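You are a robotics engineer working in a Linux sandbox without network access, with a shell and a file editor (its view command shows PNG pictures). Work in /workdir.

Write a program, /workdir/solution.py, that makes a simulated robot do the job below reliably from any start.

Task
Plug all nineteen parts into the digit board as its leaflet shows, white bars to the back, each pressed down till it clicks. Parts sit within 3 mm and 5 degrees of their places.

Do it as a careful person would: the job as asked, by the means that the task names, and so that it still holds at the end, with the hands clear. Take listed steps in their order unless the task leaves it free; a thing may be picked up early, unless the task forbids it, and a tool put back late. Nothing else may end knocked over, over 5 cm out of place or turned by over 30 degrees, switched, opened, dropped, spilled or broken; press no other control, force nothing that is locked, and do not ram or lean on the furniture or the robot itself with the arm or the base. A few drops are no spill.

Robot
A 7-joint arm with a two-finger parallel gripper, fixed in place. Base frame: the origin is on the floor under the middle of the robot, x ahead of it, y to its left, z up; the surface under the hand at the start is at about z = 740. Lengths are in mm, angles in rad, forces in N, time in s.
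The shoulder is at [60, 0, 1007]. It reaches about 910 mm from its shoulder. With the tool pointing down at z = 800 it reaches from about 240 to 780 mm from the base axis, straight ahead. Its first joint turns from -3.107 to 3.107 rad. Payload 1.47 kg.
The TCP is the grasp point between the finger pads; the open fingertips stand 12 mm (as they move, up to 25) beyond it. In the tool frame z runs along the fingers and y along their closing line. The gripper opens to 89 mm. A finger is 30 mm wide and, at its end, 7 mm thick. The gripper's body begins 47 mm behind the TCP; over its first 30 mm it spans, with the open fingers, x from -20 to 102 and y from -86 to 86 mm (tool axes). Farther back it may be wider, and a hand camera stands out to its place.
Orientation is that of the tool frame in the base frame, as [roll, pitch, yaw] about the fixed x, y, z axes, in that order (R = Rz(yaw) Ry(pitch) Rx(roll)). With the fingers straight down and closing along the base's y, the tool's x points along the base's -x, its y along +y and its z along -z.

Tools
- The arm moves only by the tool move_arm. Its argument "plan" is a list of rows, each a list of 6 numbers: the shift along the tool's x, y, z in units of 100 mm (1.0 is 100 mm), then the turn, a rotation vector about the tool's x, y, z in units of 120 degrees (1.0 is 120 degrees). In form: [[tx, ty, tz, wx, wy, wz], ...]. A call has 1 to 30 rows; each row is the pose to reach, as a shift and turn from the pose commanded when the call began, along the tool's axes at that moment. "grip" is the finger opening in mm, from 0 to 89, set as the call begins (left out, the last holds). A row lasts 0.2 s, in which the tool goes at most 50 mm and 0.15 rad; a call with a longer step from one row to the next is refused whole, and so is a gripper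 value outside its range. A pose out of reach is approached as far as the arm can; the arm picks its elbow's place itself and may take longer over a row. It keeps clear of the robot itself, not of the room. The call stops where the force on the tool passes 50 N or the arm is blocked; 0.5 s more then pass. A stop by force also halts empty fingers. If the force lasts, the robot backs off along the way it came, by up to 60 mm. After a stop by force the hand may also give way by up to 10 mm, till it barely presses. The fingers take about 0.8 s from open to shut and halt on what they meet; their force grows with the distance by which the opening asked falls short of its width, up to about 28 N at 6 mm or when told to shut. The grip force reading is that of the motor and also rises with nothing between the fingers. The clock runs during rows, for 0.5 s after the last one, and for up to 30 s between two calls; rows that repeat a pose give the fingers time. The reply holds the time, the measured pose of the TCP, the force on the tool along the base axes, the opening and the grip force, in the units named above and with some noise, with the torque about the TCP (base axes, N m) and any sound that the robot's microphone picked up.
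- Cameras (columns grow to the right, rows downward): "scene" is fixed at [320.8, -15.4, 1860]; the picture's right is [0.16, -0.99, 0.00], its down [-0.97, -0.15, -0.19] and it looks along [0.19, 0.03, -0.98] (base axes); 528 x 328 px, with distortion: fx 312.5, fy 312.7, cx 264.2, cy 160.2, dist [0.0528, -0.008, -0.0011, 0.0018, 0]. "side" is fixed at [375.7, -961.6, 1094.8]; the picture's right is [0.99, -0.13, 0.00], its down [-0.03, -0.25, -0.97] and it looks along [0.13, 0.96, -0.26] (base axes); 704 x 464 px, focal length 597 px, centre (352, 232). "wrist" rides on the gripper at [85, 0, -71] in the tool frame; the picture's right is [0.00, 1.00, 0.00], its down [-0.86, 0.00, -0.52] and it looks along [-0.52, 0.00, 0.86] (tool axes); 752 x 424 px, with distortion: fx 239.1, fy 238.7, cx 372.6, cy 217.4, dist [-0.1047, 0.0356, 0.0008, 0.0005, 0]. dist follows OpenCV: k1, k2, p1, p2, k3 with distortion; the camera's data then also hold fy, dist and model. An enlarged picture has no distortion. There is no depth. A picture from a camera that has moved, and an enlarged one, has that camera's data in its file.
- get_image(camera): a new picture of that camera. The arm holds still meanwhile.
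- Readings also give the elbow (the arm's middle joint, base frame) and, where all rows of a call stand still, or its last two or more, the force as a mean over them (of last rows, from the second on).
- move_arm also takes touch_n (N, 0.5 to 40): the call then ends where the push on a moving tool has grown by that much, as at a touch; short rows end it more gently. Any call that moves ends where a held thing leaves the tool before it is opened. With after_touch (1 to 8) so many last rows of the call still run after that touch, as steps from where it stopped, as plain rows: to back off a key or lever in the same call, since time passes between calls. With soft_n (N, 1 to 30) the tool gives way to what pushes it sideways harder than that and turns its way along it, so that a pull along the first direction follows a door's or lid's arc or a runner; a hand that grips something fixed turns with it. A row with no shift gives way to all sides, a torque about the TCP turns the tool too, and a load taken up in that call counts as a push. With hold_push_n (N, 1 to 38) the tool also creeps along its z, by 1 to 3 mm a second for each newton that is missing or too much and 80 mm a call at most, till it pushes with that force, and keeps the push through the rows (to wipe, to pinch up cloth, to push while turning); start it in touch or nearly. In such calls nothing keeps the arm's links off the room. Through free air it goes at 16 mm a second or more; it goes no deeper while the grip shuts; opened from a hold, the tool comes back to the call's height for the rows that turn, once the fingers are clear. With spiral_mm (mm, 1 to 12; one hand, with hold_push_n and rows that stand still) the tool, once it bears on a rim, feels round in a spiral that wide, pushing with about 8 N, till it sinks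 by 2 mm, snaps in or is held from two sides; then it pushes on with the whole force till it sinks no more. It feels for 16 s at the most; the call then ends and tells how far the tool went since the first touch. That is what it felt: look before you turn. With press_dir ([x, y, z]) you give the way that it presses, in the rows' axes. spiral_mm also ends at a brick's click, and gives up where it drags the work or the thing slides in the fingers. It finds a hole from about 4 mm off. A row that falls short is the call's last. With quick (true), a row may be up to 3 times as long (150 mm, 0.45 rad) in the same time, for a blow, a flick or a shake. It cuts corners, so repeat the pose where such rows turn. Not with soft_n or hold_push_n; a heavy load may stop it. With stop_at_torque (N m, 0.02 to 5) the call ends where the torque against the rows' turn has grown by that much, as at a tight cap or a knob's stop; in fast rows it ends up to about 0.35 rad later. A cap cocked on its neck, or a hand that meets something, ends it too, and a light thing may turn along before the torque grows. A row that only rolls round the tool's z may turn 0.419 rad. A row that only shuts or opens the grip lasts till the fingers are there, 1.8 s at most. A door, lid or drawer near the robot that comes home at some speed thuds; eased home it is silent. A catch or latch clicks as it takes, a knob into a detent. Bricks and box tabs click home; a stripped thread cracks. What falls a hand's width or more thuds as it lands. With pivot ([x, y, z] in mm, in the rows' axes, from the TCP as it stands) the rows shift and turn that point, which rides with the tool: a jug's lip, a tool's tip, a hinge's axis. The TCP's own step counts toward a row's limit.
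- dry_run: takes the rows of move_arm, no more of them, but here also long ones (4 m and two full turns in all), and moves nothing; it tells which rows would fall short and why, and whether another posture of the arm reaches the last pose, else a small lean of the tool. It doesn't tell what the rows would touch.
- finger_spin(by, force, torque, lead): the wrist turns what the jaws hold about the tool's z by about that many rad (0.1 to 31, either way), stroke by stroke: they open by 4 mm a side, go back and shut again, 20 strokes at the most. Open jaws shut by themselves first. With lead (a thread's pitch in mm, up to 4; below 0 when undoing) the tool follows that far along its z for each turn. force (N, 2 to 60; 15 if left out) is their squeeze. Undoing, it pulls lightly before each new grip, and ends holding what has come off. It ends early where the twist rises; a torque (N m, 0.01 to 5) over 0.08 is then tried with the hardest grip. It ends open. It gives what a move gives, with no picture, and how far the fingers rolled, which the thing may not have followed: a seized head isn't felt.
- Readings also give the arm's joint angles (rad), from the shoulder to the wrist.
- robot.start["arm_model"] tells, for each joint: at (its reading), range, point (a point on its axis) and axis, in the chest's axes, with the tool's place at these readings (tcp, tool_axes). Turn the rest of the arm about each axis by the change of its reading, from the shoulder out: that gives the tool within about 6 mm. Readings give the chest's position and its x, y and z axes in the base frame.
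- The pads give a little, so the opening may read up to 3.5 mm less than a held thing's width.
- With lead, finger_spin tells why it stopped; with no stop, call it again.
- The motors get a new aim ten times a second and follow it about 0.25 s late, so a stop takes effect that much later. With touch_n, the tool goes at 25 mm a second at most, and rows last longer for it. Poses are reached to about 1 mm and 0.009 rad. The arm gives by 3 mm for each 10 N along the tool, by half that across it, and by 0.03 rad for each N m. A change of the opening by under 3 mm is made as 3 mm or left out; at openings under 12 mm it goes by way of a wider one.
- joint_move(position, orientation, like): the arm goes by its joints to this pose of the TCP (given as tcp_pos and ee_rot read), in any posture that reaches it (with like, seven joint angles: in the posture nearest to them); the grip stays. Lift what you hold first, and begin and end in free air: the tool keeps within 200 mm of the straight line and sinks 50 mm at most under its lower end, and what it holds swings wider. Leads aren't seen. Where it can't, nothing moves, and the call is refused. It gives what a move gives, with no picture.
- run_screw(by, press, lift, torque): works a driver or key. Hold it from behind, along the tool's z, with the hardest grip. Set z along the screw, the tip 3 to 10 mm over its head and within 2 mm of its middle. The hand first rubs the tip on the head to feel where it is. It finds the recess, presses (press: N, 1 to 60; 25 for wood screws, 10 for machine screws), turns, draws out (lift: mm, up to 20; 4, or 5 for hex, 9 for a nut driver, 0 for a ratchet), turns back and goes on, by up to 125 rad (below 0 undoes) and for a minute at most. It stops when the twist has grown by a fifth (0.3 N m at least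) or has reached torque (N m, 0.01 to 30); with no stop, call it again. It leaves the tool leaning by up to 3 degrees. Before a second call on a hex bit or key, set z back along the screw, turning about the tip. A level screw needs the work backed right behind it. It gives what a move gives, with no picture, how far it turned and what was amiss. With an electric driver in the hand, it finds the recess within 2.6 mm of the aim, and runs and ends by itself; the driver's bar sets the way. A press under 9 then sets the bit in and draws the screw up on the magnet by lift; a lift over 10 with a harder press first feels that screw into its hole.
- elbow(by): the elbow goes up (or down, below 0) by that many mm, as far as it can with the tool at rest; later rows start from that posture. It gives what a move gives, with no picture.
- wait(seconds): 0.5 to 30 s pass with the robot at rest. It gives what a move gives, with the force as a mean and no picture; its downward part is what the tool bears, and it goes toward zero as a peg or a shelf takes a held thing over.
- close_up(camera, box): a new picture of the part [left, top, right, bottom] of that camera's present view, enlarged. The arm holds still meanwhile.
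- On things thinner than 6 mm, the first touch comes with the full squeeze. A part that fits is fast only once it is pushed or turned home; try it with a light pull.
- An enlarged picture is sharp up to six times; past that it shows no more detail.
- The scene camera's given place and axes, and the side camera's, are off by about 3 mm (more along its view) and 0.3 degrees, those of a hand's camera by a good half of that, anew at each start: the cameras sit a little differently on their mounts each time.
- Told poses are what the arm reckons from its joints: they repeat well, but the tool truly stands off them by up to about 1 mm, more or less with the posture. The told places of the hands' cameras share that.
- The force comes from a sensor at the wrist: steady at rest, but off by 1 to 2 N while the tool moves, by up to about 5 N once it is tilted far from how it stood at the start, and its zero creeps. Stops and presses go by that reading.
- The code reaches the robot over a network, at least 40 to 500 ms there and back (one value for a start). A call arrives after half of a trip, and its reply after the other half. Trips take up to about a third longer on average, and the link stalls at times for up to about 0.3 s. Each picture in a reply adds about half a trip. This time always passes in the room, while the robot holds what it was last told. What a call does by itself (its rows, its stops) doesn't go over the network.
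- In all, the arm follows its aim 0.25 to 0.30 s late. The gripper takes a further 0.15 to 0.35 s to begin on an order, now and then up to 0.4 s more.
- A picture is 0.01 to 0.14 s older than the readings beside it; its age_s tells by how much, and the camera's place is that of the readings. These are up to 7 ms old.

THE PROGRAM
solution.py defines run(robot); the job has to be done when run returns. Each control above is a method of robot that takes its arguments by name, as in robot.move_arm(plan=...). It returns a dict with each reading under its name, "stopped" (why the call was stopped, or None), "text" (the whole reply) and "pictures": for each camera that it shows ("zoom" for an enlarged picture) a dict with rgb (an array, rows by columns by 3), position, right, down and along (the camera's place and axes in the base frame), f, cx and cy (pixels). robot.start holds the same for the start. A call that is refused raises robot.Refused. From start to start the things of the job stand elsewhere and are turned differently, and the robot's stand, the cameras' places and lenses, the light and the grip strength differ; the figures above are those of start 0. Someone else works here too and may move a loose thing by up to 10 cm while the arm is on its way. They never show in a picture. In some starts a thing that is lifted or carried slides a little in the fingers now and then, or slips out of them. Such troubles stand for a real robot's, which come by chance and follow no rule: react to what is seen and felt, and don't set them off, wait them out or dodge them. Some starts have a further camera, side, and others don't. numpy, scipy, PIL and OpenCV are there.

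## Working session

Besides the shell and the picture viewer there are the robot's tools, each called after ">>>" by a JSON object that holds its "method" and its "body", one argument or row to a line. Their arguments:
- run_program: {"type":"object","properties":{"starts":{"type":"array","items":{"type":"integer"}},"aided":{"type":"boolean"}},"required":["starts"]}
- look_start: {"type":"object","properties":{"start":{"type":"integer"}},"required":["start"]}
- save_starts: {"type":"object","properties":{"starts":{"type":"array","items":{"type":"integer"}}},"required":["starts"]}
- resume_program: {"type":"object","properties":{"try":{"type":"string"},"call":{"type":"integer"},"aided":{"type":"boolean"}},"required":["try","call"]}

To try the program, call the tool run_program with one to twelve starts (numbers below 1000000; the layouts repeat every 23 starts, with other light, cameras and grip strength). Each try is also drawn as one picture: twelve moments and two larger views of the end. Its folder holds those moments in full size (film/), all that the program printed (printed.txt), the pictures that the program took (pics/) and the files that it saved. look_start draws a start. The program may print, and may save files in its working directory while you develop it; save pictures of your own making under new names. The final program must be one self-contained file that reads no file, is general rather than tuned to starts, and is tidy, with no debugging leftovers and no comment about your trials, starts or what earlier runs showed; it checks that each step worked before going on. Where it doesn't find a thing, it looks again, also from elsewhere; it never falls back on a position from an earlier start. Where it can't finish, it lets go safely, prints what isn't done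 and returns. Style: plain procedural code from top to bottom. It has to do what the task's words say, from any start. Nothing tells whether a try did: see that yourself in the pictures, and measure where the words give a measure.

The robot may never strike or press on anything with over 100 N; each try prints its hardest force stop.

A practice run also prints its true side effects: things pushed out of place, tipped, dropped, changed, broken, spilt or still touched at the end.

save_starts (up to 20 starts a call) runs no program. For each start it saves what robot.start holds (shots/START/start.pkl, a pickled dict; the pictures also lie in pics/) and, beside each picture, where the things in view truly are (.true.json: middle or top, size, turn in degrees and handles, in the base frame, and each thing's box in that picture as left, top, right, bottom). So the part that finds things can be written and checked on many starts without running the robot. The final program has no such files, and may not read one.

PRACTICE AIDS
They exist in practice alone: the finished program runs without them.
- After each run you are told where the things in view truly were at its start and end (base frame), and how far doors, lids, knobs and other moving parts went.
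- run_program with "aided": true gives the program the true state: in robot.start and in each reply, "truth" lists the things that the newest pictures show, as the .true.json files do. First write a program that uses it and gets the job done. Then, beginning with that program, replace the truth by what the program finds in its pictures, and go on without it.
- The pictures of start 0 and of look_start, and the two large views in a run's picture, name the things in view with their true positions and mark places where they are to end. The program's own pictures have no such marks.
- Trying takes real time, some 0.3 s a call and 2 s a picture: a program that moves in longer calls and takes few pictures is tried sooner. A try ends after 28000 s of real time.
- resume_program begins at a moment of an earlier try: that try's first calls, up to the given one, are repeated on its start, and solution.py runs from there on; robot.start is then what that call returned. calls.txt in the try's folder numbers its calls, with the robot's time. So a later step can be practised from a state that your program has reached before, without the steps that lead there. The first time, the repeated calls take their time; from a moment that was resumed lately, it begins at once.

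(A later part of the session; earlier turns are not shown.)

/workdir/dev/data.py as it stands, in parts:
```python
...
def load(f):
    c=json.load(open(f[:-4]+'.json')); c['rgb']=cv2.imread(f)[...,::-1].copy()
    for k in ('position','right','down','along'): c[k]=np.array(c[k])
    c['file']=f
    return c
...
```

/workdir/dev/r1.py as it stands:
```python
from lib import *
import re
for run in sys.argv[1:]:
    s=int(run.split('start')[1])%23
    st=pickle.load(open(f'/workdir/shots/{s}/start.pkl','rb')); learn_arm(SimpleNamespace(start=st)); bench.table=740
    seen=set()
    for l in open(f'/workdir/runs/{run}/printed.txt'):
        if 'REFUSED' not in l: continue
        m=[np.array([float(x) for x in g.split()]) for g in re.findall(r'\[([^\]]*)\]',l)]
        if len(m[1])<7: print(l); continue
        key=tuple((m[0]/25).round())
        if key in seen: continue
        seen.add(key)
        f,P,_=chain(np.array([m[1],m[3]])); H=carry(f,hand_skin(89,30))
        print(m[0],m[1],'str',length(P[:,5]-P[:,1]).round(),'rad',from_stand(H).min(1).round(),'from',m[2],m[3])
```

View /tmp/o.png

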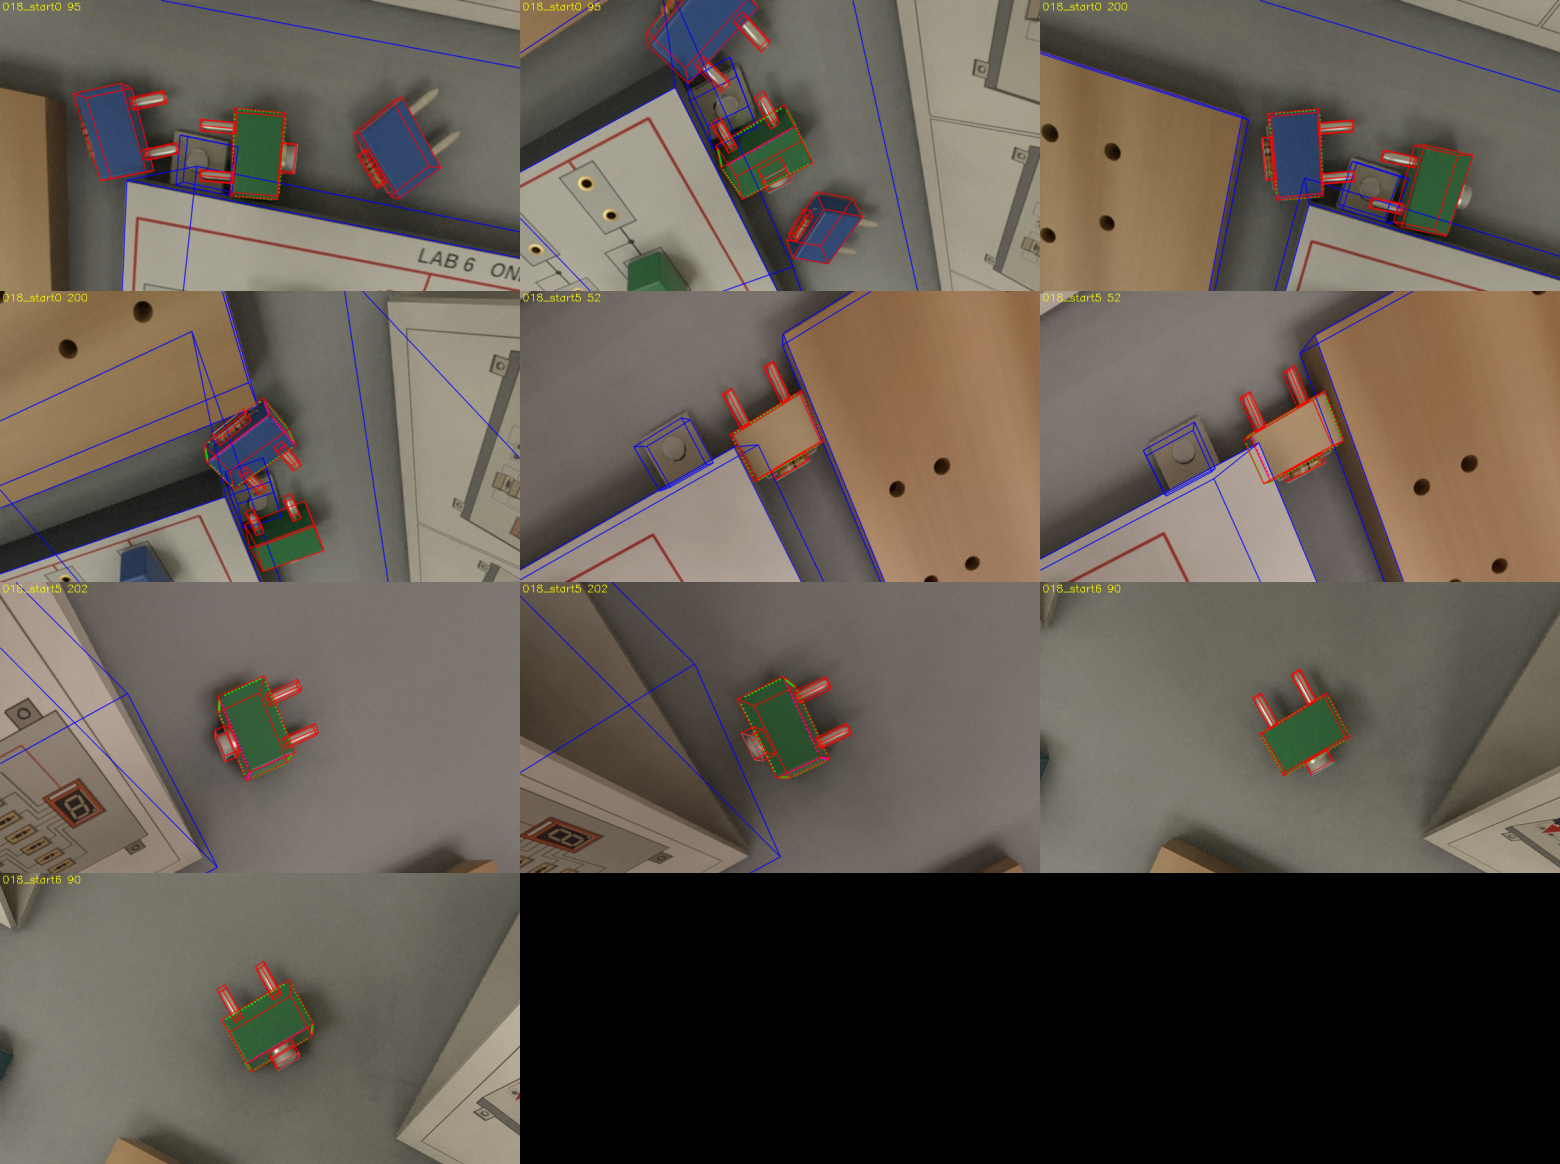

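```bash
cd /workdir/dev; OMP_NUM_THREADS=1 python3 r1.py 018_start0 018_start5 018_start6 | cut -c1-200; sed -n 1,12p ../runs/018_start5/calls.txt | cut -c1-260; grep -c . ../runs/018_start5/calls.txt; grep -c REFUSED ../runs/018_start*/printed.txt; python3 -c "
import pickle,numpy as np
np.set_printoptions(suppress=True,precision=2)
s=pickle.load(open('/workdir/shots/0/start.pkl','rb'))
for k,v in s['arm_model'].items(): print(k,v)
"
```

```text
[ 242. -177. 1002.] [-0.77 -0.89 -0.    2.66  0.    1.28 -0.01] str [281. 491.] rad [188. 501.] from [617. -36. 854.] [-0.07  0.41  0.01  1.83 -0.    0.9  -0.06]
[ 240. -205.  981.] [-0.75 -0.8  -0.01  2.68 -0.13  1.19 -0.01] str [275. 334.] rad [205. 229.] from [ 293. -211. 1043.] [-0.68 -0.71 -0.02  2.47 -0.07  1.22  0.12]
[ 225. -207. 1002.] [-0.94 -0.83 -0.    2.63  0.05  1.27 -0.63] str [290. 334.] rad [186. 229.] from [ 293. -211. 1043.] [-0.68 -0.71 -0.02  2.47 -0.07  1.22  0.12]
[ 257. -211. 1022.] [-0.81 -0.77 -0.01  2.55 -0.01  1.25 -0.26] str [312. 334.] rad [209. 229.] from [ 293. -211. 1043.] [-0.68 -0.71 -0.02  2.47 -0.07  1.22  0.12]
[ 264. -211. 1030.] [-0.8  -0.77 -0.01  2.53  0.01  1.25 -0.26] str [318. 334.] rad [208. 229.] from [ 293. -211. 1043.] [-0.68 -0.71 -0.02  2.47 -0.07  1.22  0.12]
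[ 252. -226. 1033.] [-0.79 -0.82 -0.02  2.58 -0.1   1.19 -0.5 ] str [304. 340.] rad [186. 233.] from [ 275. -231. 1036.] [-0.75 -0.67 -0.04  2.45 -0.06  1.24 -0.28]
[ 270. -157. 1002.] [-0.6  -0.84  0.    2.63 -0.05  1.28  0.61] str [290. 326.] rad [184. 239.] from [ 263. -229. 1006.] [-0.84 -0.63 -0.04  2.5   0.04  1.23 -0.49]
[ 269. -174. 1005.] [-0.67 -0.79 -0.    2.6  -0.03  1.27  0.33] str [298. 307.] rad [204. 219.] from [ 269. -191. 1005.] [-0.73 -0.74 -0.01  2.57 -0.    1.25  0.06]
[ 279. -133. 1011.] [-0.6  -0.89  0.    2.64  0.06  1.3   0.56] str [287. 343.] rad [173. 224.] from [ 271. -184. 1036.] [-0.69 -0.68  0.01  2.44 -0.04  1.4   0.53]
[593. -36. 846.] [-0.13  0.42 -0.    2.59 -0.14 -0.83  0.02] str [301. 269.] rad [280. 256.] from [ 423. -141.  876.] [-0.42 -0.27 -0.04  2.7   0.66  0.5   0.32]
[565. -36. 845.] [-0.14  0.47 -0.    2.68 -0.13 -1.05 -0.  ] str [275. 298.] rad [242. 271.] from [555. -68. 961.] [-0.09 -0.19  0.    2.6   0.32  0.01  0.61]
[462. 243. 896.] [ 0.36 -0.08  0.05  2.73 -0.49 -0.23 -0.48] str [261. 361.] rad [244. 351.] from [382. 316. 842.] [ 0.85  0.1   0.1   2.37 -0.85  0.72 -1.15]
[537. -36. 845.] [-0.15  0.44  0.    2.76 -0.14 -1.11 -0.01] str [252. 178.] rad [217. 164.] from [388. 145. 890.] [ 0.29 -0.53  0.04  3.01 -0.71  0.08 -0.93]
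[484. -36. 850.] [ 0.33 -0.02 -0.23  2.51  2.22 -0.07  1.  ] str [323. 340.] rad [229. 320.] from [ 559. -316.  939.] [-0.38  0.25 -0.15  2.45  0.09 -0.58  0.62]
[ 374. -124.  848.] [-0.38 -0.25 -0.    2.68 -0.    0.71 -0.38] str [275. 400.] rad [279. 277.] from [ 524. -270.  998.] [-0.04 -0.08 -0.4   2.22  2.48 -0.01  0.62]
[ 531. -186.  967.] [-0.21 -0.17 -0.2   2.45  1.24  0.35  0.12] str [340. 400.] rad [287. 277.] from [ 524. -270.  998.] [-0.04 -0.08 -0.4   2.22  2.48 -0.01  0.62]
[ 524. -190.  954.] [-0.21 -0.15 -0.2   2.46  1.25  0.34  0.11] str [337. 400.] rad [287. 277.] from [ 524. -270.  998.] [-0.04 -0.08 -0.4   2.22  2.48 -0.01  0.62]
[ 522. -187.  947.] [-0.21 -0.15 -0.2   2.47  1.2   0.34  0.15] str [334. 400.] rad [287. 277.] from [ 524. -270.  998.] [-0.04 -0.08 -0.4   2.22  2.48 -0.01  0.62]
[ 514. -158.  974.] [-0.15 -0.27 -0.2   2.54  1.17  0.3   0.17] str [315. 385.] rad [261. 236.] from [ 489. -250. 1038.] [ 0.02 -0.28 -0.4   2.28  2.42 -0.16  0.66]
[ 507. -204. 1025.] [-0.2  -0.35 -0.2   2.52  1.24  0.23  0.17] str [321. 380.] rad [249. 197.] from [ 454. -230. 1078.] [ 0.1  -0.46 -0.41  2.3   2.4  -0.34  0.64]
[ 391. -138.  834.] [-0.42 -0.18 -0.2   2.75  1.09  0.62  0.03] str [255. 380.] rad [241. 197.] from [ 454. -230. 1078.] [ 0.1  -0.46 -0.41  2.3   2.4  -0.34  0.64]
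[ 374. -154.  848.] [-0.46 -0.21 -0.    2.64 -0.    0.71 -0.46] str [287. 380.] rad [291. 197.] from [ 454. -230. 1078.] [ 0.1  -0.46 -0.41  2.3   2.4  -0.34  0.64]
[ 522. -212. 1050.] [-0.18 -0.33 -0.2   2.47  1.2   0.19  0.09] str [334. 380.] rad [258. 197.] from [ 454. -230. 1078.] [ 0.1  -0.46 -0.41  2.3   2.4  -0.34  0.64]
[ 483. -185.  940.] [-0.17 -0.26 -0.2   2.61  1.25  0.2   0.08] str [295. 380.] rad [243. 197.] from [ 454. -230. 1078.] [ 0.1  -0.46 -0.41  2.3   2.4  -0.34  0.64]
[ 468. -152.  939.] [-0.18 -0.36 -0.2   2.68  1.04  0.31 -0.05] str [275. 380.] rad [236. 197.] from [ 454. -230. 1078.] [ 0.1  -0.46 -0.41  2.3   2.4  -0.34  0.64]
[ 471. -195.  994.] [-0.22 -0.43 -0.17  2.67  1.02  0.15 -0.06] str [278. 385.] rad [223. 158.] from [ 419. -209. 1118.] [ 0.09 -0.6  -0.35  2.28  2.5  -0.5   0.54]
[ 510. -122.  956.] [-0.1  -0.28 -0.17  2.59  1.47  0.29  0.08] str [301. 385.] rad [239. 158.] from [ 419. -209. 1118.] [ 0.09 -0.6  -0.35  2.28  2.5  -0.5   0.54]
[ 466. -116.  886.] [-0.08 -0.24 -0.15  2.71  1.26  0.19  0.56] str [267. 398.] rad [234. 123.] from [ 388. -191. 1158.] [ 0.12 -0.7  -0.3   2.23  2.52 -0.67  0.51]
[ 519. -216. 1090.] [-0.16 -0.39 -0.15  2.47  1.24  0.03  0.05] str [334. 398.] rad [240. 123.] from [ 388. -191. 1158.] [ 0.12 -0.7  -0.3   2.23  2.52 -0.67  0.51]
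[389. -79. 859.] [-0.24 -0.27 -0.    2.66 -0.    0.75 -0.24] str [281. 321.] rad [281. 231.] from [483. -36. 852.] [ 0.12 -0.03 -0.02  2.52  2.13 -0.07  1.09]
[510. -21. 891.] [-0.06 -0.15 -0.01  2.59  1.07  0.34  0.43] str [301. 321.] rad [271. 231.] from [483. -36. 852.] [ 0.12 -0.03 -0.02  2.52  2.13 -0.07  1.09]
[464.   1. 845.] [-0.01 -0.14 -0.01  2.7   1.03  0.33  0.52] str [269. 321.] rad [252. 231.] from [483. -36. 852.] [ 0.12 -0.03 -0.02  2.52  2.13 -0.07  1.09]
[507. -29. 864.] [-0.01 -0.08 -0.01  2.61  1.08  0.2   0.37] str [295. 321.] rad [268. 231.] from [483. -36. 852.] [ 0.12 -0.03 -0.02  2.52  2.13 -0.07  1.09]
[588.  94. 847.] [ 0.33  0.36  0.02  2.54  0.46 -0.65 -0.14] str [315. 249.] rad [292. 236.] from [420. 126. 899.] [ 0.32 -0.4   0.02  2.77  0.03  0.45 -1.13]
[390. 101. 857.] [ 0.3  -0.24 -0.    2.64 -0.    0.74  0.3 ] str [287. 323.] rad [288. 309.] from [587.  93. 852.] [ 0.39  0.28 -0.04  2.51  0.55 -0.43 -0.24]
[ 326. -185. 1019.] [-0.74 -0.75 -0.    2.6   0.24  1.06  0.06] str [298. 353.] rad [216. 261.] from [ 337. -213. 1045.] [-0.73 -0.59 -0.    2.4   0.13  1.16  0.04]
[ 271. -125. 1000.] [-0.53 -0.93 -0.    2.68  0.    1.3  -0.  ] str [275. 413.] rad [179. 372.] from [ 295. -368. 1001.] [-0.97 -0.2  -0.03  2.17 -0.01  1.07  0.01]
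[ 287. -177. 1014.] [-0.65 -0.75 -0.    2.55 -0.01  1.25 -0.  ] str [312. 345.] rad [221. 268.] from [ 302. -232. 1019.] [-0.76 -0.57 -0.01  2.43 -0.    1.19  0.  ]
[ 290. -147.  998.] [-0.57 -0.78 -0.    2.6   0.    1.26 -0.11] str [298. 332.] rad [209. 237.] from [ 303. -175. 1019.] [-0.64 -0.67 -0.    2.48  0.02  1.28 -0.01]
[ 260. -158. 1000.] [-0.71 -0.87 -0.    2.65  0.05  1.29 -0.63] str [284. 320.] rad [177. 244.] from [ 320. -160.  997.] [-0.61 -0.63  0.01  2.52  0.07  1.21  0.03]
[ 293. -157. 1025.] [-0.66 -0.75 -0.01  2.52  0.1   1.31 -0.46] str [320. 343.] rad [209. 240.] from [ 319. -178. 1034.] [-0.63 -0.65 -0.02  2.44  0.06  1.26 -0.28]
[ 254. -164.  988.] [-0.65 -0.82 -0.01  2.65 -0.06  1.29 -0.45] str [284. 340.] rad [194. 220.] from [ 323. -176. 1045.] [-0.59 -0.69 -0.02  2.45  0.02  1.24 -0.54]
[ 294.  -99. 1000.] [-0.36 -0.87  0.    2.65 -0.05  1.29  0.63] str [284. 340.] rad [177. 220.] from [ 323. -176. 1045.] [-0.59 -0.69 -0.02  2.45  0.02  1.24 -0.54]
[ 311. -134. 1024.] [-0.47 -0.78 -0.01  2.55 -0.01  1.26  0.04] str [312. 340.] rad [214. 220.] from [ 323. -176. 1045.] [-0.59 -0.69 -0.02  2.45  0.02  1.24 -0.54]
[ 280.  -89. 1000.] [-0.39 -0.96 -0.    2.69  0.    1.32 -0.  ] str [272. 395.] rad [172. 337.] from [ 336. -310. 1000.] [-0.82 -0.26 -0.01  2.24 -0.05  1.09  0.56]
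[ 300. -132. 1009.] [-0.49 -0.79 -0.    2.59 -0.01  1.27  0.14] str [301. 334.] rad [208. 247.] from [ 321. -186. 1016.] [-0.59 -0.62 -0.01  2.47 -0.03  1.2   0.29]
[ 314.  -97. 1001.] [-0.43 -0.88 -0.    2.67  0.09  1.2   0.13] str [278. 337.] rad [188. 221.] from [ 327. -111. 1050.] [-0.46 -0.74 -0.01  2.46  0.1   1.34  0.03]
[ 329. -185.  852.] [-0.6  -0.3  -0.    2.71 -0.    0.73 -0.6 ] str [266. 405.] rad [269. 355.] from [ 649. -186.  848.] [-0.55  0.64  0.01  2.2  -0.67 -0.8   0.21]
[ 650. -186.  847.] [-0.57  0.55 -0.    2.01 -1.29 -0.41 -2.3 ] str [451. 444.] rad [390. 423.] from [ 594. -223.  948.] [-0.34  0.15 -0.07  2.04  0.05  0.58 -2.41]
[635.  18. 937.] [ 0.03  0.11 -0.04  2.25 -0.99  0.17 -2.08] str [393. 506.] rad [362. 401.] from [ 644. -186.  850.] [-0.48  0.58 -0.09  1.76 -1.99 -0.43 -1.54]
[582.  -9. 850.] [-0.01  0.17 -0.04  2.35 -1.17  0.22 -2.11] str [367. 506.] rad [347. 401.] from [ 644. -186.  850.] [-0.48  0.58 -0.09  1.76 -1.99 -0.43 -1.54]
[566.  -9. 866.] [-0.02  0.09 -0.04  2.42 -1.06  0.18 -2.06] str [348. 506.] rad [326. 401.] from [ 644. -186.  850.] [-0.48  0.58 -0.09  1.76 -1.99 -0.43 -1.54]
[ 564. -186.  844.] [-0.64  0.47 -0.01  2.46 -0.77 -0.81  0.18] str [337. 382.] rad [289. 347.] from [ 304. -482.  843.] [-0.99  0.28  0.09  2.29  1.32 -0.13  1.97]
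[ 443. -449.  866.] [-0.82  0.38  0.04  2.38  0.28 -0.47  1.08] str [359. 382.] rad [348. 347.] from [ 304. -482.  843.] [-0.99  0.28  0.09  2.29  1.32 -0.13  1.97]
[ 449. -437.  842.] [-0.8   0.42  0.04  2.38  0.25 -0.48  1.09] str [359. 382.] rad [347. 347.] from [ 304. -482.  843.] [-0.99  0.28  0.09  2.29  1.32 -0.13  1.97]
[ 442. -442.  847.] [-0.81  0.41  0.04  2.38  0.28 -0.47  1.07] str [359. 382.] rad [348. 347.] from [ 304. -482.  843.] [-0.99  0.28  0.09  2.29  1.32 -0.13  1.97]
[ 262. -127. 1000.] [-0.56 -0.96 -0.    2.69  0.    1.32 -0.  ] str [272. 385.] rad [172. 339.] from [ 322. -374.  987.] [-0.84 -0.21 -0.06  2.28 -0.2   0.86  0.66]
[ 287. -181. 1006.] [-0.63 -0.77 -0.02  2.6  -0.04  1.19  0.16] str [298. 329.] rad [214. 251.] from [ 304. -242. 1011.] [-0.68 -0.59 -0.04  2.49 -0.11  1.09  0.34]
[ 297. -177. 1028.] [-0.61 -0.78 -0.03  2.55 -0.02  1.22  0.09] str [312. 337.] rad [213. 235.] from [ 301. -206. 1041.] [-0.6  -0.69 -0.05  2.46 -0.1   1.23  0.15]
[ 284. -197. 1052.] [-0.61 -0.75 -0.03  2.47 -0.11  1.29  0.06] str [334. 408.] rad [220. 297.] from [ 347. -246. 1080.] [-0.59 -0.46 -0.07  2.19 -0.09  1.27  0.14]
[ 312. -167. 1053.] [-0.65 -0.78 -0.03  2.5   0.13  1.24  0.14] str [326. 408.] rad [210. 297.] from [ 347. -246. 1080.] [-0.59 -0.46 -0.07  2.19 -0.09  1.27  0.14]
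[ 274. -138.  992.] [-0.56 -0.83 -0.    2.65 -0.01  1.29 -0.  ] str [284. 289.] rad [194. 205.] from [ 303. -104.  984.] [-0.37 -0.76 -0.    2.63 -0.04  1.26  0.61]
[ 249. -132.  977.] [-0.63 -0.73 -0.01  2.6   0.03  1.43 -0.48] str [298. 309.] rad [186. 214.] from [ 273. -168.  996.] [-0.64 -0.72 -0.02  2.56 -0.01  1.31 -0.37]
[ 536. -186.  843.] [-0.69  0.52 -0.01  2.55 -0.73 -0.99  0.07] str [312. 372.] rad [255. 367.] from [ 477. -341.  894.] [-0.72  0.1   0.03  2.33  0.02  0.26 -0.54]
[ 305. -177. 1066.] [-0.63 -0.76 -0.02  2.44  0.02  1.29 -0.02] str [343. 408.] rad [215. 291.] from [ 332. -264. 1088.] [-0.72 -0.48 -0.04  2.19 -0.02  1.25  0.02]
[ 272. -195. 1030.] [-0.67 -0.82 -0.02  2.57 -0.09  1.23 -0.07] str [306. 408.] rad [202. 291.] from [ 332. -264. 1088.] [-0.72 -0.48 -0.04  2.19 -0.02  1.25  0.02]
[ 508. -186.  843.] [-0.75  0.49 -0.01  2.62 -0.77 -1.03  0.03] str [292. 353.] rad [234. 243.] from [ 305. -270.  843.] [-1.24  0.18 -0.08  2.4  -2.2  -0.67 -2.15]
[ 448. -200.  862.] [-1.    0.34 -0.04  2.51 -1.49 -0.85 -1.06] str [323. 353.] rad [249. 243.] from [ 305. -270.  843.] [-1.24  0.18 -0.08  2.4  -2.2  -0.67 -2.15]
[630. -56. 847.] [-0.18  0.42 -0.01  2.43 -0.26 -0.59  0.1 ] str [345. 295.] rad [332. 292.] from [ 421. -221.  870.] [-0.56 -0.15 -0.02  2.61  0.52  0.42  0.09]
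[ 275. -142. 1001.] [-0.58 -0.87  0.    2.65 -0.    1.27  0.  ] str [284. 497.] rad [193. 466.] from [568.  93. 942.] [ 0.18  0.24  0.01  1.8  -0.    1.19 -0.02]
[ 294. -139.  996.] [-0.53 -0.77 -0.01  2.61  0.    1.25  0.  ] str [295. 329.] rad [211. 238.] from [ 322. -159. 1027.] [-0.5  -0.69 -0.02  2.49 -0.04  1.24  0.02]
[ 301. -117.  980.] [-0.49 -0.82 -0.02  2.69  0.07  1.19 -0.01] str [272. 326.] rad [202. 241.] from [ 312. -166. 1006.] [-0.51 -0.64 -0.04  2.5  -0.07  1.25 -0.01]
[ 300. -118. 1001.] [-0.42 -0.81  0.    2.62 -0.05  1.26  0.62] str [292. 326.] rad [191. 241.] from [ 312. -166. 1006.] [-0.51 -0.64 -0.04  2.5  -0.07  1.25 -0.01]
[ 329. -102. 1014.] [-0.43 -0.82  0.    2.62  0.1   1.18  0.55] str [292. 321.] rad [187. 227.] from [ 332. -126. 1006.] [-0.39 -0.67  0.    2.52 -0.06  1.24  0.56]
[ 263. -173. 1001.] [-0.75 -0.82 -0.    2.62  0.05  1.27 -0.61] str [292. 321.] rad [189. 227.] from [ 332. -126. 1006.] [-0.39 -0.67  0.    2.52 -0.06  1.24  0.56]
[ 245. -155. 1016.] [-0.7  -0.73 -0.    2.5   0.01  1.49 -0.33] str [326. 351.] rad [193. 236.] from [ 282. -186. 1025.] [-0.66 -0.61 -0.01  2.41 -0.04  1.39 -0.24]
[653.  64. 851.] [ 0.01  0.36 -0.    2.17 -0.91  0.   -2.22] str [413. 261.] rad [399. 226.] from [499.  86. 886.] [ 0.64  0.13 -0.    2.73  1.04 -0.72 -1.16]
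[507. 284. 857.] [ 0.43  0.19  0.01  2.48 -0.55 -0.18 -0.72] str [332. 281.] rad [320. 232.] from [324. 321. 842.] [ 0.84 -0.1   0.02  2.66 -1.5   0.27 -1.23]
[501. 278. 867.] [ 0.42  0.15  0.01  2.53 -0.54 -0.23 -0.7 ] str [318. 281.] rad [305. 232.] from [324. 321. 842.] [ 0.84 -0.1   0.02  2.66 -1.5   0.27 -1.23]
[ 517. -175.  844.] [-0.13  0.22  0.01  2.63  0.7  -0.51  1.1 ] str [290. 318.] rad [268. 299.] from [ 456. -266.  843.] [-0.48  0.08  0.02  2.53  1.03  0.02  2.09]
[ 540. -134.  840.] [-0.1   0.23  0.01  2.63  0.52 -0.47  1.16] str [290. 318.] rad [280. 299.] from [ 456. -266.  843.] [-0.48  0.08  0.02  2.53  1.03  0.02  2.09]
[ 535. -161.  848.] [-0.1   0.25  0.01  2.61  0.66 -0.54  1.06] str [295. 318.] rad [275. 299.] from [ 456. -266.  843.] [-0.48  0.08  0.02  2.53  1.03  0.02  2.09]
[ 541. -142.  851.] [-0.01  0.23  0.01  2.52  1.01 -0.41  1.26] str [321. 318.] rad [280. 299.] from [ 456. -266.  843.] [-0.48  0.08  0.02  2.53  1.03  0.02  2.09]
[ 522. -124.  858.] [-0.11  0.13  0.01  2.72  0.43 -0.48  1.28] str [264. 264.] rad [256. 259.] from [ 422. -244.  883.] [-0.55 -0.18  0.01  2.72  0.55  0.09  2.51]
[ 521. -109.  847.] [-0.1   0.18  0.01  2.76  0.32 -0.6   1.31] str [252. 264.] rad [244. 259.] from [ 422. -244.  883.] [-0.55 -0.18  0.01  2.72  0.55  0.09  2.51]
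[ 519. -127.  892.] [-0.19  0.02  0.05  2.77  0.37 -0.48  1.34] str [249. 234.] rad [241. 219.] from [ 389. -222.  922.] [-0.68 -0.46  0.11  2.82  0.42  0.28  2.64]
[ 525. -111.  906.] [-0.19 -0.07  0.05  2.75  0.31 -0.32  1.31] str [255. 234.] rad [251. 219.] from [ 389. -222.  922.] [-0.68 -0.46  0.11  2.82  0.42  0.28  2.64]
[537.  64. 844.] [ 0.27  0.45  0.    2.75  0.26 -1.1   0.02] str [255. 372.] rad [214. 238.] from [387. -91. 844.] [ 0.19  0.24  0.04  2.33  2.35 -0.79  2.29]
[508.  64. 845.] [ 0.3   0.43  0.    2.83  0.28 -1.16  0.04] str [231. 181.] rad [187. 171.] from [406.  54. 870.] [ 0.25 -0.47  0.01  3.    0.79  0.1   1.27]
[486.  64. 850.] [-0.03 -0.03  0.    2.56 -1.93 -0.02 -1.23] str [309. 361.] rad [232. 304.] from [ 382. -261.  937.] [-0.42 -0.15  0.    2.37 -0.66  1.03 -2.04]
[ 286. -113. 1001.] [-0.46 -0.89  0.    2.66 -0.    1.29  0.  ] str [281. 517.] rad [187. 523.] from [606. 192. 837.] [ 0.34  0.53  0.01  1.7  -0.    0.95  0.34]
[ 313. -128. 1017.] [-0.44 -0.8  -0.01  2.59 -0.03  1.23  0.08] str [301. 326.] rad [209. 228.] from [ 330. -117. 1026.] [-0.4  -0.72 -0.02  2.5   0.01  1.27  0.1 ]
[ 272. -136.  969.] [-0.57 -0.86 -0.    2.73 -0.    1.22 -0.  ] str [261. 323.] rad [189. 210.] from [ 291. -119. 1005.] [-0.46 -0.69 -0.01  2.51 -0.01  1.41  0.06]
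[ 277. -104. 1001.] [-0.45 -0.95  0.    2.68 -0.    1.32  0.  ] str [275. 517.] rad [174. 521.] from [605. 192. 837.] [ 0.34  0.53  0.    1.7  -0.    0.96  0.34]
[588. 194. 848.] [ 0.64  0.46  0.    2.33  0.91 -0.62 -0.37] str [372. 323.] rad [325. 295.] from [518. 158. 860.] [0.42 0.04 0.   2.51 1.04 0.11 0.26]
[389. 200. 858.] [ 0.55 -0.11 -0.    2.51  0.    0.74  0.54] str [323. 395.] rad [328. 341.] from [588. 194. 854.] [ 0.83  0.41 -0.19  2.24  1.23 -0.39 -0.65]
[404. 251. 857.] [ 0.65 -0.07 -0.12  2.56  0.83  0.53 -0.29] str [309. 375.] rad [311. 298.] from [550. 179. 894.] [ 0.93  0.23 -0.25  2.32  1.52 -0.41 -0.94]
[506. 287. 915.] [ 0.74  0.03 -0.1   2.39  1.01  0.15 -0.36] str [356. 369.] rad [327. 261.] from [512. 166. 933.] [ 0.93  0.05 -0.21  2.34  1.83 -0.47 -1.29]
[467. 308. 888.] [ 0.85  0.04 -0.1   2.48  0.84  0.04 -0.44] str [332. 369.] rad [317. 261.] from [512. 166. 933.] [ 0.93  0.05 -0.21  2.34  1.83 -0.47 -1.29]
[389.  95. 858.] [ 0.28 -0.25 -0.    2.65  0.    0.75  0.28] str [284. 369.] rad [283. 261.] from [512. 166. 933.] [ 0.93  0.05 -0.21  2.34  1.83 -0.47 -1.29]
[518. 214. 935.] [ 0.6  -0.1  -0.1   2.5   0.92  0.14 -0.51] str [326. 369.] rad [304. 261.] from [512. 166. 933.] [ 0.93  0.05 -0.21  2.34  1.83 -0.47 -1.29]
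[469. 178. 885.] [ 0.64 -0.15 -0.1   2.7   0.86  0.   -0.55] str [269. 369.] rad [258. 261.] from [512. 166. 933.] [ 0.93  0.05 -0.21  2.34  1.83 -0.47 -1.29]
[493. 208. 893.] [ 0.61 -0.06 -0.1   2.54  0.98  0.17 -0.46] str [315. 369.] rad [296. 261.] from [512. 166. 933.] [ 0.93  0.05 -0.21  2.34  1.83 -0.47 -1.29]
[485. 181. 957.] [ 0.69 -0.28 -0.09  2.69  1.03 -0.13 -0.55] str [272. 361.] rad [230. 220.] from [474. 153. 973.] [ 0.94 -0.13 -0.18  2.37  2.04 -0.58 -1.53]
[535. 135. 908.] [ 0.45 -0.07 -0.09  2.52  0.98  0.1  -0.61] str [321. 361.] rad [301. 220.] from [474. 153. 973.] [ 0.94 -0.13 -0.18  2.37  2.04 -0.58 -1.53]
[473. 249. 895.] [ 0.72 -0.06 -0.09  2.51  1.36  0.13 -0.92] str [323. 356.] rad [287. 180.] from [ 437.  138. 1014.] [ 0.98 -0.3  -0.18  2.39  2.18 -0.71 -1.7 ]
[545. 125. 964.] [ 0.5  -0.14 -0.09  2.44  1.69 -0.03 -0.08] str [343. 356.] rad [261. 180.] from [ 437.  138. 1014.] [ 0.98 -0.3  -0.18  2.39  2.18 -0.71 -1.7 ]
[ 483.  281. 1021.] [ 0.8  -0.27 -0.09  2.51  1.09  0.02 -0.54] str [323. 356.] rad [266. 180.] from [ 437.  138. 1014.] [ 0.98 -0.3  -0.18  2.39  2.18 -0.71 -1.7 ]
[422. 189. 921.] [ 0.7  -0.4  -0.09  2.81  1.18  0.05 -0.63] str [237. 356.] rad [202. 180.] from [ 437.  138. 1014.] [ 0.98 -0.3  -0.18  2.39  2.18 -0.71 -1.7 ]
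[355. 189. 858.] [ 0.82 -0.41 -0.09  3.01  0.9  -0.03 -0.44] str [178. 356.] rad [170. 180.] from [ 437.  138. 1014.] [ 0.98 -0.3  -0.18  2.39  2.18 -0.71 -1.7 ]
[383. 272. 925.] [ 0.77 -0.36 -0.09  2.72  1.26  0.31 -0.59] str [264. 356.] rad [230. 180.] from [ 437.  138. 1014.] [ 0.98 -0.3  -0.18  2.39  2.18 -0.71 -1.7 ]
[487. 176. 902.] [ 0.66 -0.13 -0.1   2.62  1.24 -0.05 -0.39] str [292. 372.] rad [244. 159.] from [ 416.  130. 1054.] [ 1.03 -0.4  -0.19  2.33  2.27 -0.83 -1.83]
[418. 314. 893.] [ 0.98 -0.06 -0.1   2.56  1.25 -0.02 -0.66] str [309. 372.] rad [268. 159.] from [ 416.  130. 1054.] [ 1.03 -0.4  -0.19  2.33  2.27 -0.83 -1.83]
[ 428.  282. 1068.] [ 1.07 -0.45 -0.11  2.57  1.51 -0.28 -0.36] str [307. 405.] rad [193. 159.] from [ 416.  130. 1093.] [ 1.06 -0.41 -0.23  2.2   2.34 -0.93 -1.95]
[ 459.  307. 1026.] [ 0.91 -0.29 -0.11  2.53  1.11 -0.02 -0.66] str [318. 405.] rad [260. 159.] from [ 416.  130. 1093.] [ 1.06 -0.41 -0.23  2.2   2.34 -0.93 -1.95]
[ 542.  219. 1106.] [ 0.71 -0.31 -0.11  2.41  1.17 -0.09 -0.8 ] str [351. 405.] rad [266. 159.] from [ 416.  130. 1093.] [ 1.06 -0.41 -0.23  2.2   2.34 -0.93 -1.95]
[418. 192. 961.] [ 0.72 -0.54 -0.11  2.84  1.24  0.07 -0.6 ] str [228. 405.] rad [183. 159.] from [ 416.  130. 1093.] [ 1.06 -0.41 -0.23  2.2   2.34 -0.93 -1.95]
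[486. 184. 979.] [ 0.68 -0.34 -0.11  2.66  1.14 -0.04 -0.88] str [281. 405.] rad [233. 159.] from [ 416.  130. 1093.] [ 1.06 -0.41 -0.23  2.2   2.34 -0.93 -1.95]
[419. 238. 909.] [ 0.85 -0.27 -0.11  2.73  1.2   0.01 -0.86] str [261. 405.] rad [229. 159.] from [ 416.  130. 1093.] [ 1.06 -0.41 -0.23  2.2   2.34 -0.93 -1.95]
[511. 104. 943.] [ 0.69 -0.14 -0.13  2.61  1.38 -0.36 -1.02] str [295. 440.] rad [229. 159.] from [ 416.  130. 1133.] [ 1.1  -0.4  -0.26  2.06  2.39 -1.02 -2.05]
[ 518.  282. 1020.] [ 0.84 -0.14 -0.13  2.35  1.48 -0.05 -0.69] str [367. 440.] rad [283. 159.] from [ 416.  130. 1133.] [ 1.1  -0.4  -0.26  2.06  2.39 -1.02 -2.05]
[ 584.  148. 1105.] [ 0.73 -0.16 -0.14  2.34  1.25 -0.44 -0.83] str [369. 472.] rad [268. 161.] from [ 416.  130. 1172.] [ 1.13 -0.37 -0.28  1.92  2.43 -1.11 -2.15]
[ 520.  272. 1050.] [ 0.78 -0.23 -0.14  2.4   1.15  0.06 -0.97] str [353. 472.] rad [286. 161.] from [ 416.  130. 1172.] [ 1.13 -0.37 -0.28  1.92  2.43 -1.11 -2.15]
[ 561.  265. 1188.] [ 0.84 -0.24 -0.14  2.21  1.21 -0.19 -0.8 ] str [403. 472.] rad [288. 161.] from [ 416.  130. 1172.] [ 1.13 -0.37 -0.28  1.92  2.43 -1.11 -2.15]
[ 453.  208. 1001.] [ 0.89 -0.42 -0.14  2.65  1.57 -0.19 -0.88] str [284. 472.] rad [192. 161.] from [ 416.  130. 1172.] [ 1.13 -0.37 -0.28  1.92  2.43 -1.11 -2.15]
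[ 508.  273. 1073.] [ 0.93 -0.25 -0.14  2.42  1.29 -0.24 -0.87] str [348. 472.] rad [259. 161.] from [ 416.  130. 1172.] [ 1.13 -0.37 -0.28  1.92  2.43 -1.11 -2.15]
[ 509.  234. 1098.] [ 0.8  -0.38 -0.14  2.44  1.43 -0.07 -0.79] str [343. 472.] rad [241. 161.] from [ 416.  130. 1172.] [ 1.13 -0.37 -0.28  1.92  2.43 -1.11 -2.15]
[ 524.  283. 1110.] [ 0.86 -0.27 -0.16  2.32  1.39 -0.03 -0.82] str [375. 510.] rad [278. 159.] from [ 417.  131. 1213.] [ 1.15 -0.33 -0.32  1.74  2.47 -1.21 -2.24]
[543. 246. 989.] [ 0.78 -0.08 -0.16  2.42  0.99 -0.08 -0.9 ] str [348. 510.] rad [307. 159.] from [ 417.  131. 1213.] [ 1.15 -0.33 -0.32  1.74  2.47 -1.21 -2.24]
[ 592.  211. 1113.] [ 0.77 -0.14 -0.18  2.3   1.03 -0.27 -0.88] str [380. 547.] rad [302. 161.] from [ 417.  130. 1253.] [ 1.18 -0.26 -0.36  1.54  2.51 -1.3  -2.34]
[ 573.  292. 1158.] [ 0.9  -0.13 -0.18  2.16  1.2  -0.21 -0.9 ] str [415. 547.] rad [314. 161.] from [ 417.  130. 1253.] [ 1.18 -0.26 -0.36  1.54  2.51 -1.3  -2.34]
[ 608.  127. 1263.] [ 0.66 -0.27 -0.18  2.11  1.26 -0.28 -1.1 ] str [428. 547.] rad [281. 161.] from [ 417.  130. 1253.] [ 1.18 -0.26 -0.36  1.54  2.51 -1.3  -2.34]
[ 557.  120. 1088.] [ 0.75 -0.27 -0.18  2.47  1.23 -0.45 -1.  ] str [334. 547.] rad [239. 161.] from [ 417.  130. 1253.] [ 1.18 -0.26 -0.36  1.54  2.51 -1.3  -2.34]
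[ 558.  126. 1054.] [ 0.66 -0.27 -0.18  2.47  1.26 -0.21 -0.97] str [334. 547.] rad [257. 161.] from [ 417.  130. 1253.] [ 1.18 -0.26 -0.36  1.54  2.51 -1.3  -2.34]
[ 574.   94. 1161.] [ 0.67 -0.33 -0.18  2.28  1.56 -0.34 -1.33] str [385. 547.] rad [245. 161.] from [ 417.  130. 1253.] [ 1.18 -0.26 -0.36  1.54  2.51 -1.3  -2.34]
[389.  50. 858.] [ 0.15 -0.29 -0.    2.68  0.    0.75  0.14] str [275. 323.] rad [275. 254.] from [536.  71. 940.] [ 1.02 -0.   -0.49  2.51  1.42 -0.5  -1.31]
[511. 139. 908.] [ 0.59 -0.14 -0.24  2.6   0.69  0.14 -0.59] str [298. 323.] rad [289. 254.] from [536.  71. 940.] [ 1.02 -0.   -0.49  2.51  1.42 -0.5  -1.31]
[423. 148. 877.] [ 0.71 -0.32 -0.22  2.83  1.12  0.06 -0.9 ] str [231. 323.] rad [209. 214.] from [497.  65. 980.] [ 1.05 -0.21 -0.43  2.51  1.72 -0.62 -1.66]
[513. 149. 958.] [ 0.63 -0.26 -0.22  2.63  0.86  0.04 -0.77] str [290. 323.] rad [259. 214.] from [497.  65. 980.] [ 1.05 -0.21 -0.43  2.51  1.72 -0.62 -1.66]
[ 257. -129. 1001.] [-0.58 -0.97  0.    2.69 -0.    1.33  0.  ] str [272. 295.] rad [170. 215.] from [ 512.   26. 1079.] [ 0.24 -0.59 -0.22  2.61  0.86  0.35 -0.83]
[ 347.  -83. 1022.] [-0.38 -0.88 -0.05  2.67  0.22  1.09 -0.2 ] str [278. 284.] rad [179. 190.] from [ 419.  -37. 1048.] [-0.18 -0.78 -0.1   2.65  0.43  0.84 -0.41]
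[ 353.  -74. 1042.] [-0.37 -0.86 -0.05  2.6   0.25  1.15 -0.18] str [298. 326.] rad [184. 209.] from [ 438.  -38. 1088.] [-0.17 -0.71 -0.1   2.5   0.41  0.92 -0.37]
[ 312. -100. 1008.] [-0.43 -0.84 -0.02  2.63  0.09  1.25 -0.04] str [290. 353.] rad [200. 249.] from [ 404. -105. 1060.] [-0.35 -0.61 -0.05  2.4   0.19  1.13 -0.18]
[ 317. -148. 1044.] [-0.49 -0.76 -0.02  2.49 -0.01  1.27 -0.07] str [329. 353.] rad [217. 249.] from [ 404. -105. 1060.] [-0.35 -0.61 -0.05  2.4   0.19  1.13 -0.18]
[ 244. -161. 1001.] [-0.76 -0.91 -0.    2.67  0.05  1.32 -0.63] str [278. 353.] rad [168. 249.] from [ 404. -105. 1060.] [-0.35 -0.61 -0.05  2.4   0.19  1.13 -0.18]
[ 324. -143. 1033.] [-0.56 -0.76 -0.02  2.53  0.12  1.22 -0.41] str [318. 353.] rad [205. 249.] from [ 404. -105. 1060.] [-0.35 -0.61 -0.05  2.4   0.19  1.13 -0.18]
[ 301. -145. 1032.] [-0.68 -0.82 -0.01  2.57  0.19  1.27 -0.56] str [307. 334.] rad [188. 222.] from [ 329. -136. 1039.] [-0.58 -0.7  -0.02  2.47  0.17  1.29 -0.42]
[ 300. -148. 1038.] [-0.69 -0.73 -0.01  2.48  0.18  1.36 -0.53] str [332. 405.] rad [213. 282.] from [ 384. -163. 1080.] [-0.56 -0.48 -0.01  2.2   0.17  1.33 -0.39]
[ 285. -134. 1029.] [-0.68 -0.73 -0.01  2.48  0.17  1.44 -0.53] str [332. 405.] rad [206. 282.] from [ 384. -163. 1080.] [-0.56 -0.48 -0.01  2.2   0.17  1.33 -0.39]
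[ 307. -116. 1026.] [-0.43 -0.8  -0.01  2.54  0.    1.32  0.38] str [315. 345.] rad [199. 233.] from [ 331. -126. 1045.] [-0.47 -0.69 -0.01  2.43  0.06  1.32  0.13]
[ 301. -110. 1020.] [-0.43 -0.81 -0.01  2.56  0.01  1.33  0.39] str [309. 345.] rad [197. 233.] from [ 331. -126. 1045.] [-0.47 -0.69 -0.01  2.43  0.06  1.32  0.13]
[546. 194. 850.] [ 0.7   0.51  0.01  2.51  0.77 -0.95 -0.11] str [323. 237.] rad [267. 238.] from [346. 199. 875.] [ 0.57 -0.41  0.02  2.81  0.11  0.53 -0.37]
[629. 248. 849.] [ 0.7   0.61  0.    1.86  1.61 -0.48 -1.08] str [485. 442.] rad [399. 430.] from [592. 319. 929.] [ 0.52  0.26  0.02  2.05  0.08  0.32 -0.97]
1 3.8 s joint_move
2 4.2 s close_up
3 6.9 s joint_move
4 7.3 s close_up
5 10.3 s joint_move
6 10.7 s close_up
7 15.1 s joint_move
8 15.5 s close_up
9 18.6 s joint_move
10 18.9 s close_up
11 21.3 s joint_move
12 21.7 s close_up
1365
../runs/018_start0/printed.txt:65
../runs/018_start1/printed.txt:24
../runs/018_start10/printed.txt:0
../runs/018_start13/printed.txt:0
../runs/018_start15/printed.txt:0
../runs/018_start16/printed.txt:24
../runs/018_start22/printed.txt:0
../runs/018_start4/printed.txt:0
../runs/018_start5/printed.txt:80
../runs/018_start6/printed.txt:139
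../runs/018_start7/printed.txt:0
../runs/018_start8/printed.txt:0
at [-0.65083, -0.27349, -0.02374, 1.9895, -0.00646, 1.42628, 2.46807]
range [[-3.05433, 3.05433], [-2.02458, 2.05949], [-3.05433, 3.05433], [-0.05236, 3.15905], [-3.05433, 3.05433], [-1.65806, 3.10669], [-3.05433, 3.05433]]
point [[60.0, 0.0, 0.0], [60.0, 0.0, 0.0], [-3.0, 48.0, 282.1], [36.5, 16.3, 296.3], [310.0, -202.2, 323.4], [310.0, -202.2, 323.4], [369.4, -249.5, 226.3]]
axis [[0.0, 0.0, 1.0], [0.6058, 0.7956, 0.0], [-0.2149, 0.1637, 0.9628], [0.6239, 0.7815, 0.0064], [0.7738, -0.6166, -0.1448], [0.6232, 0.7821, 0.0001], [-0.0006, 0.0006, -1.0]]
slides [False, False, False, False, False, False, False]
tcp [369.3, -249.5, 76.5]
tool_axes [[-1.0, -0.0006, 0.0006], [-0.0006, 1.0, 0.0006], [-0.0006, 0.0006, -1.0]]
```

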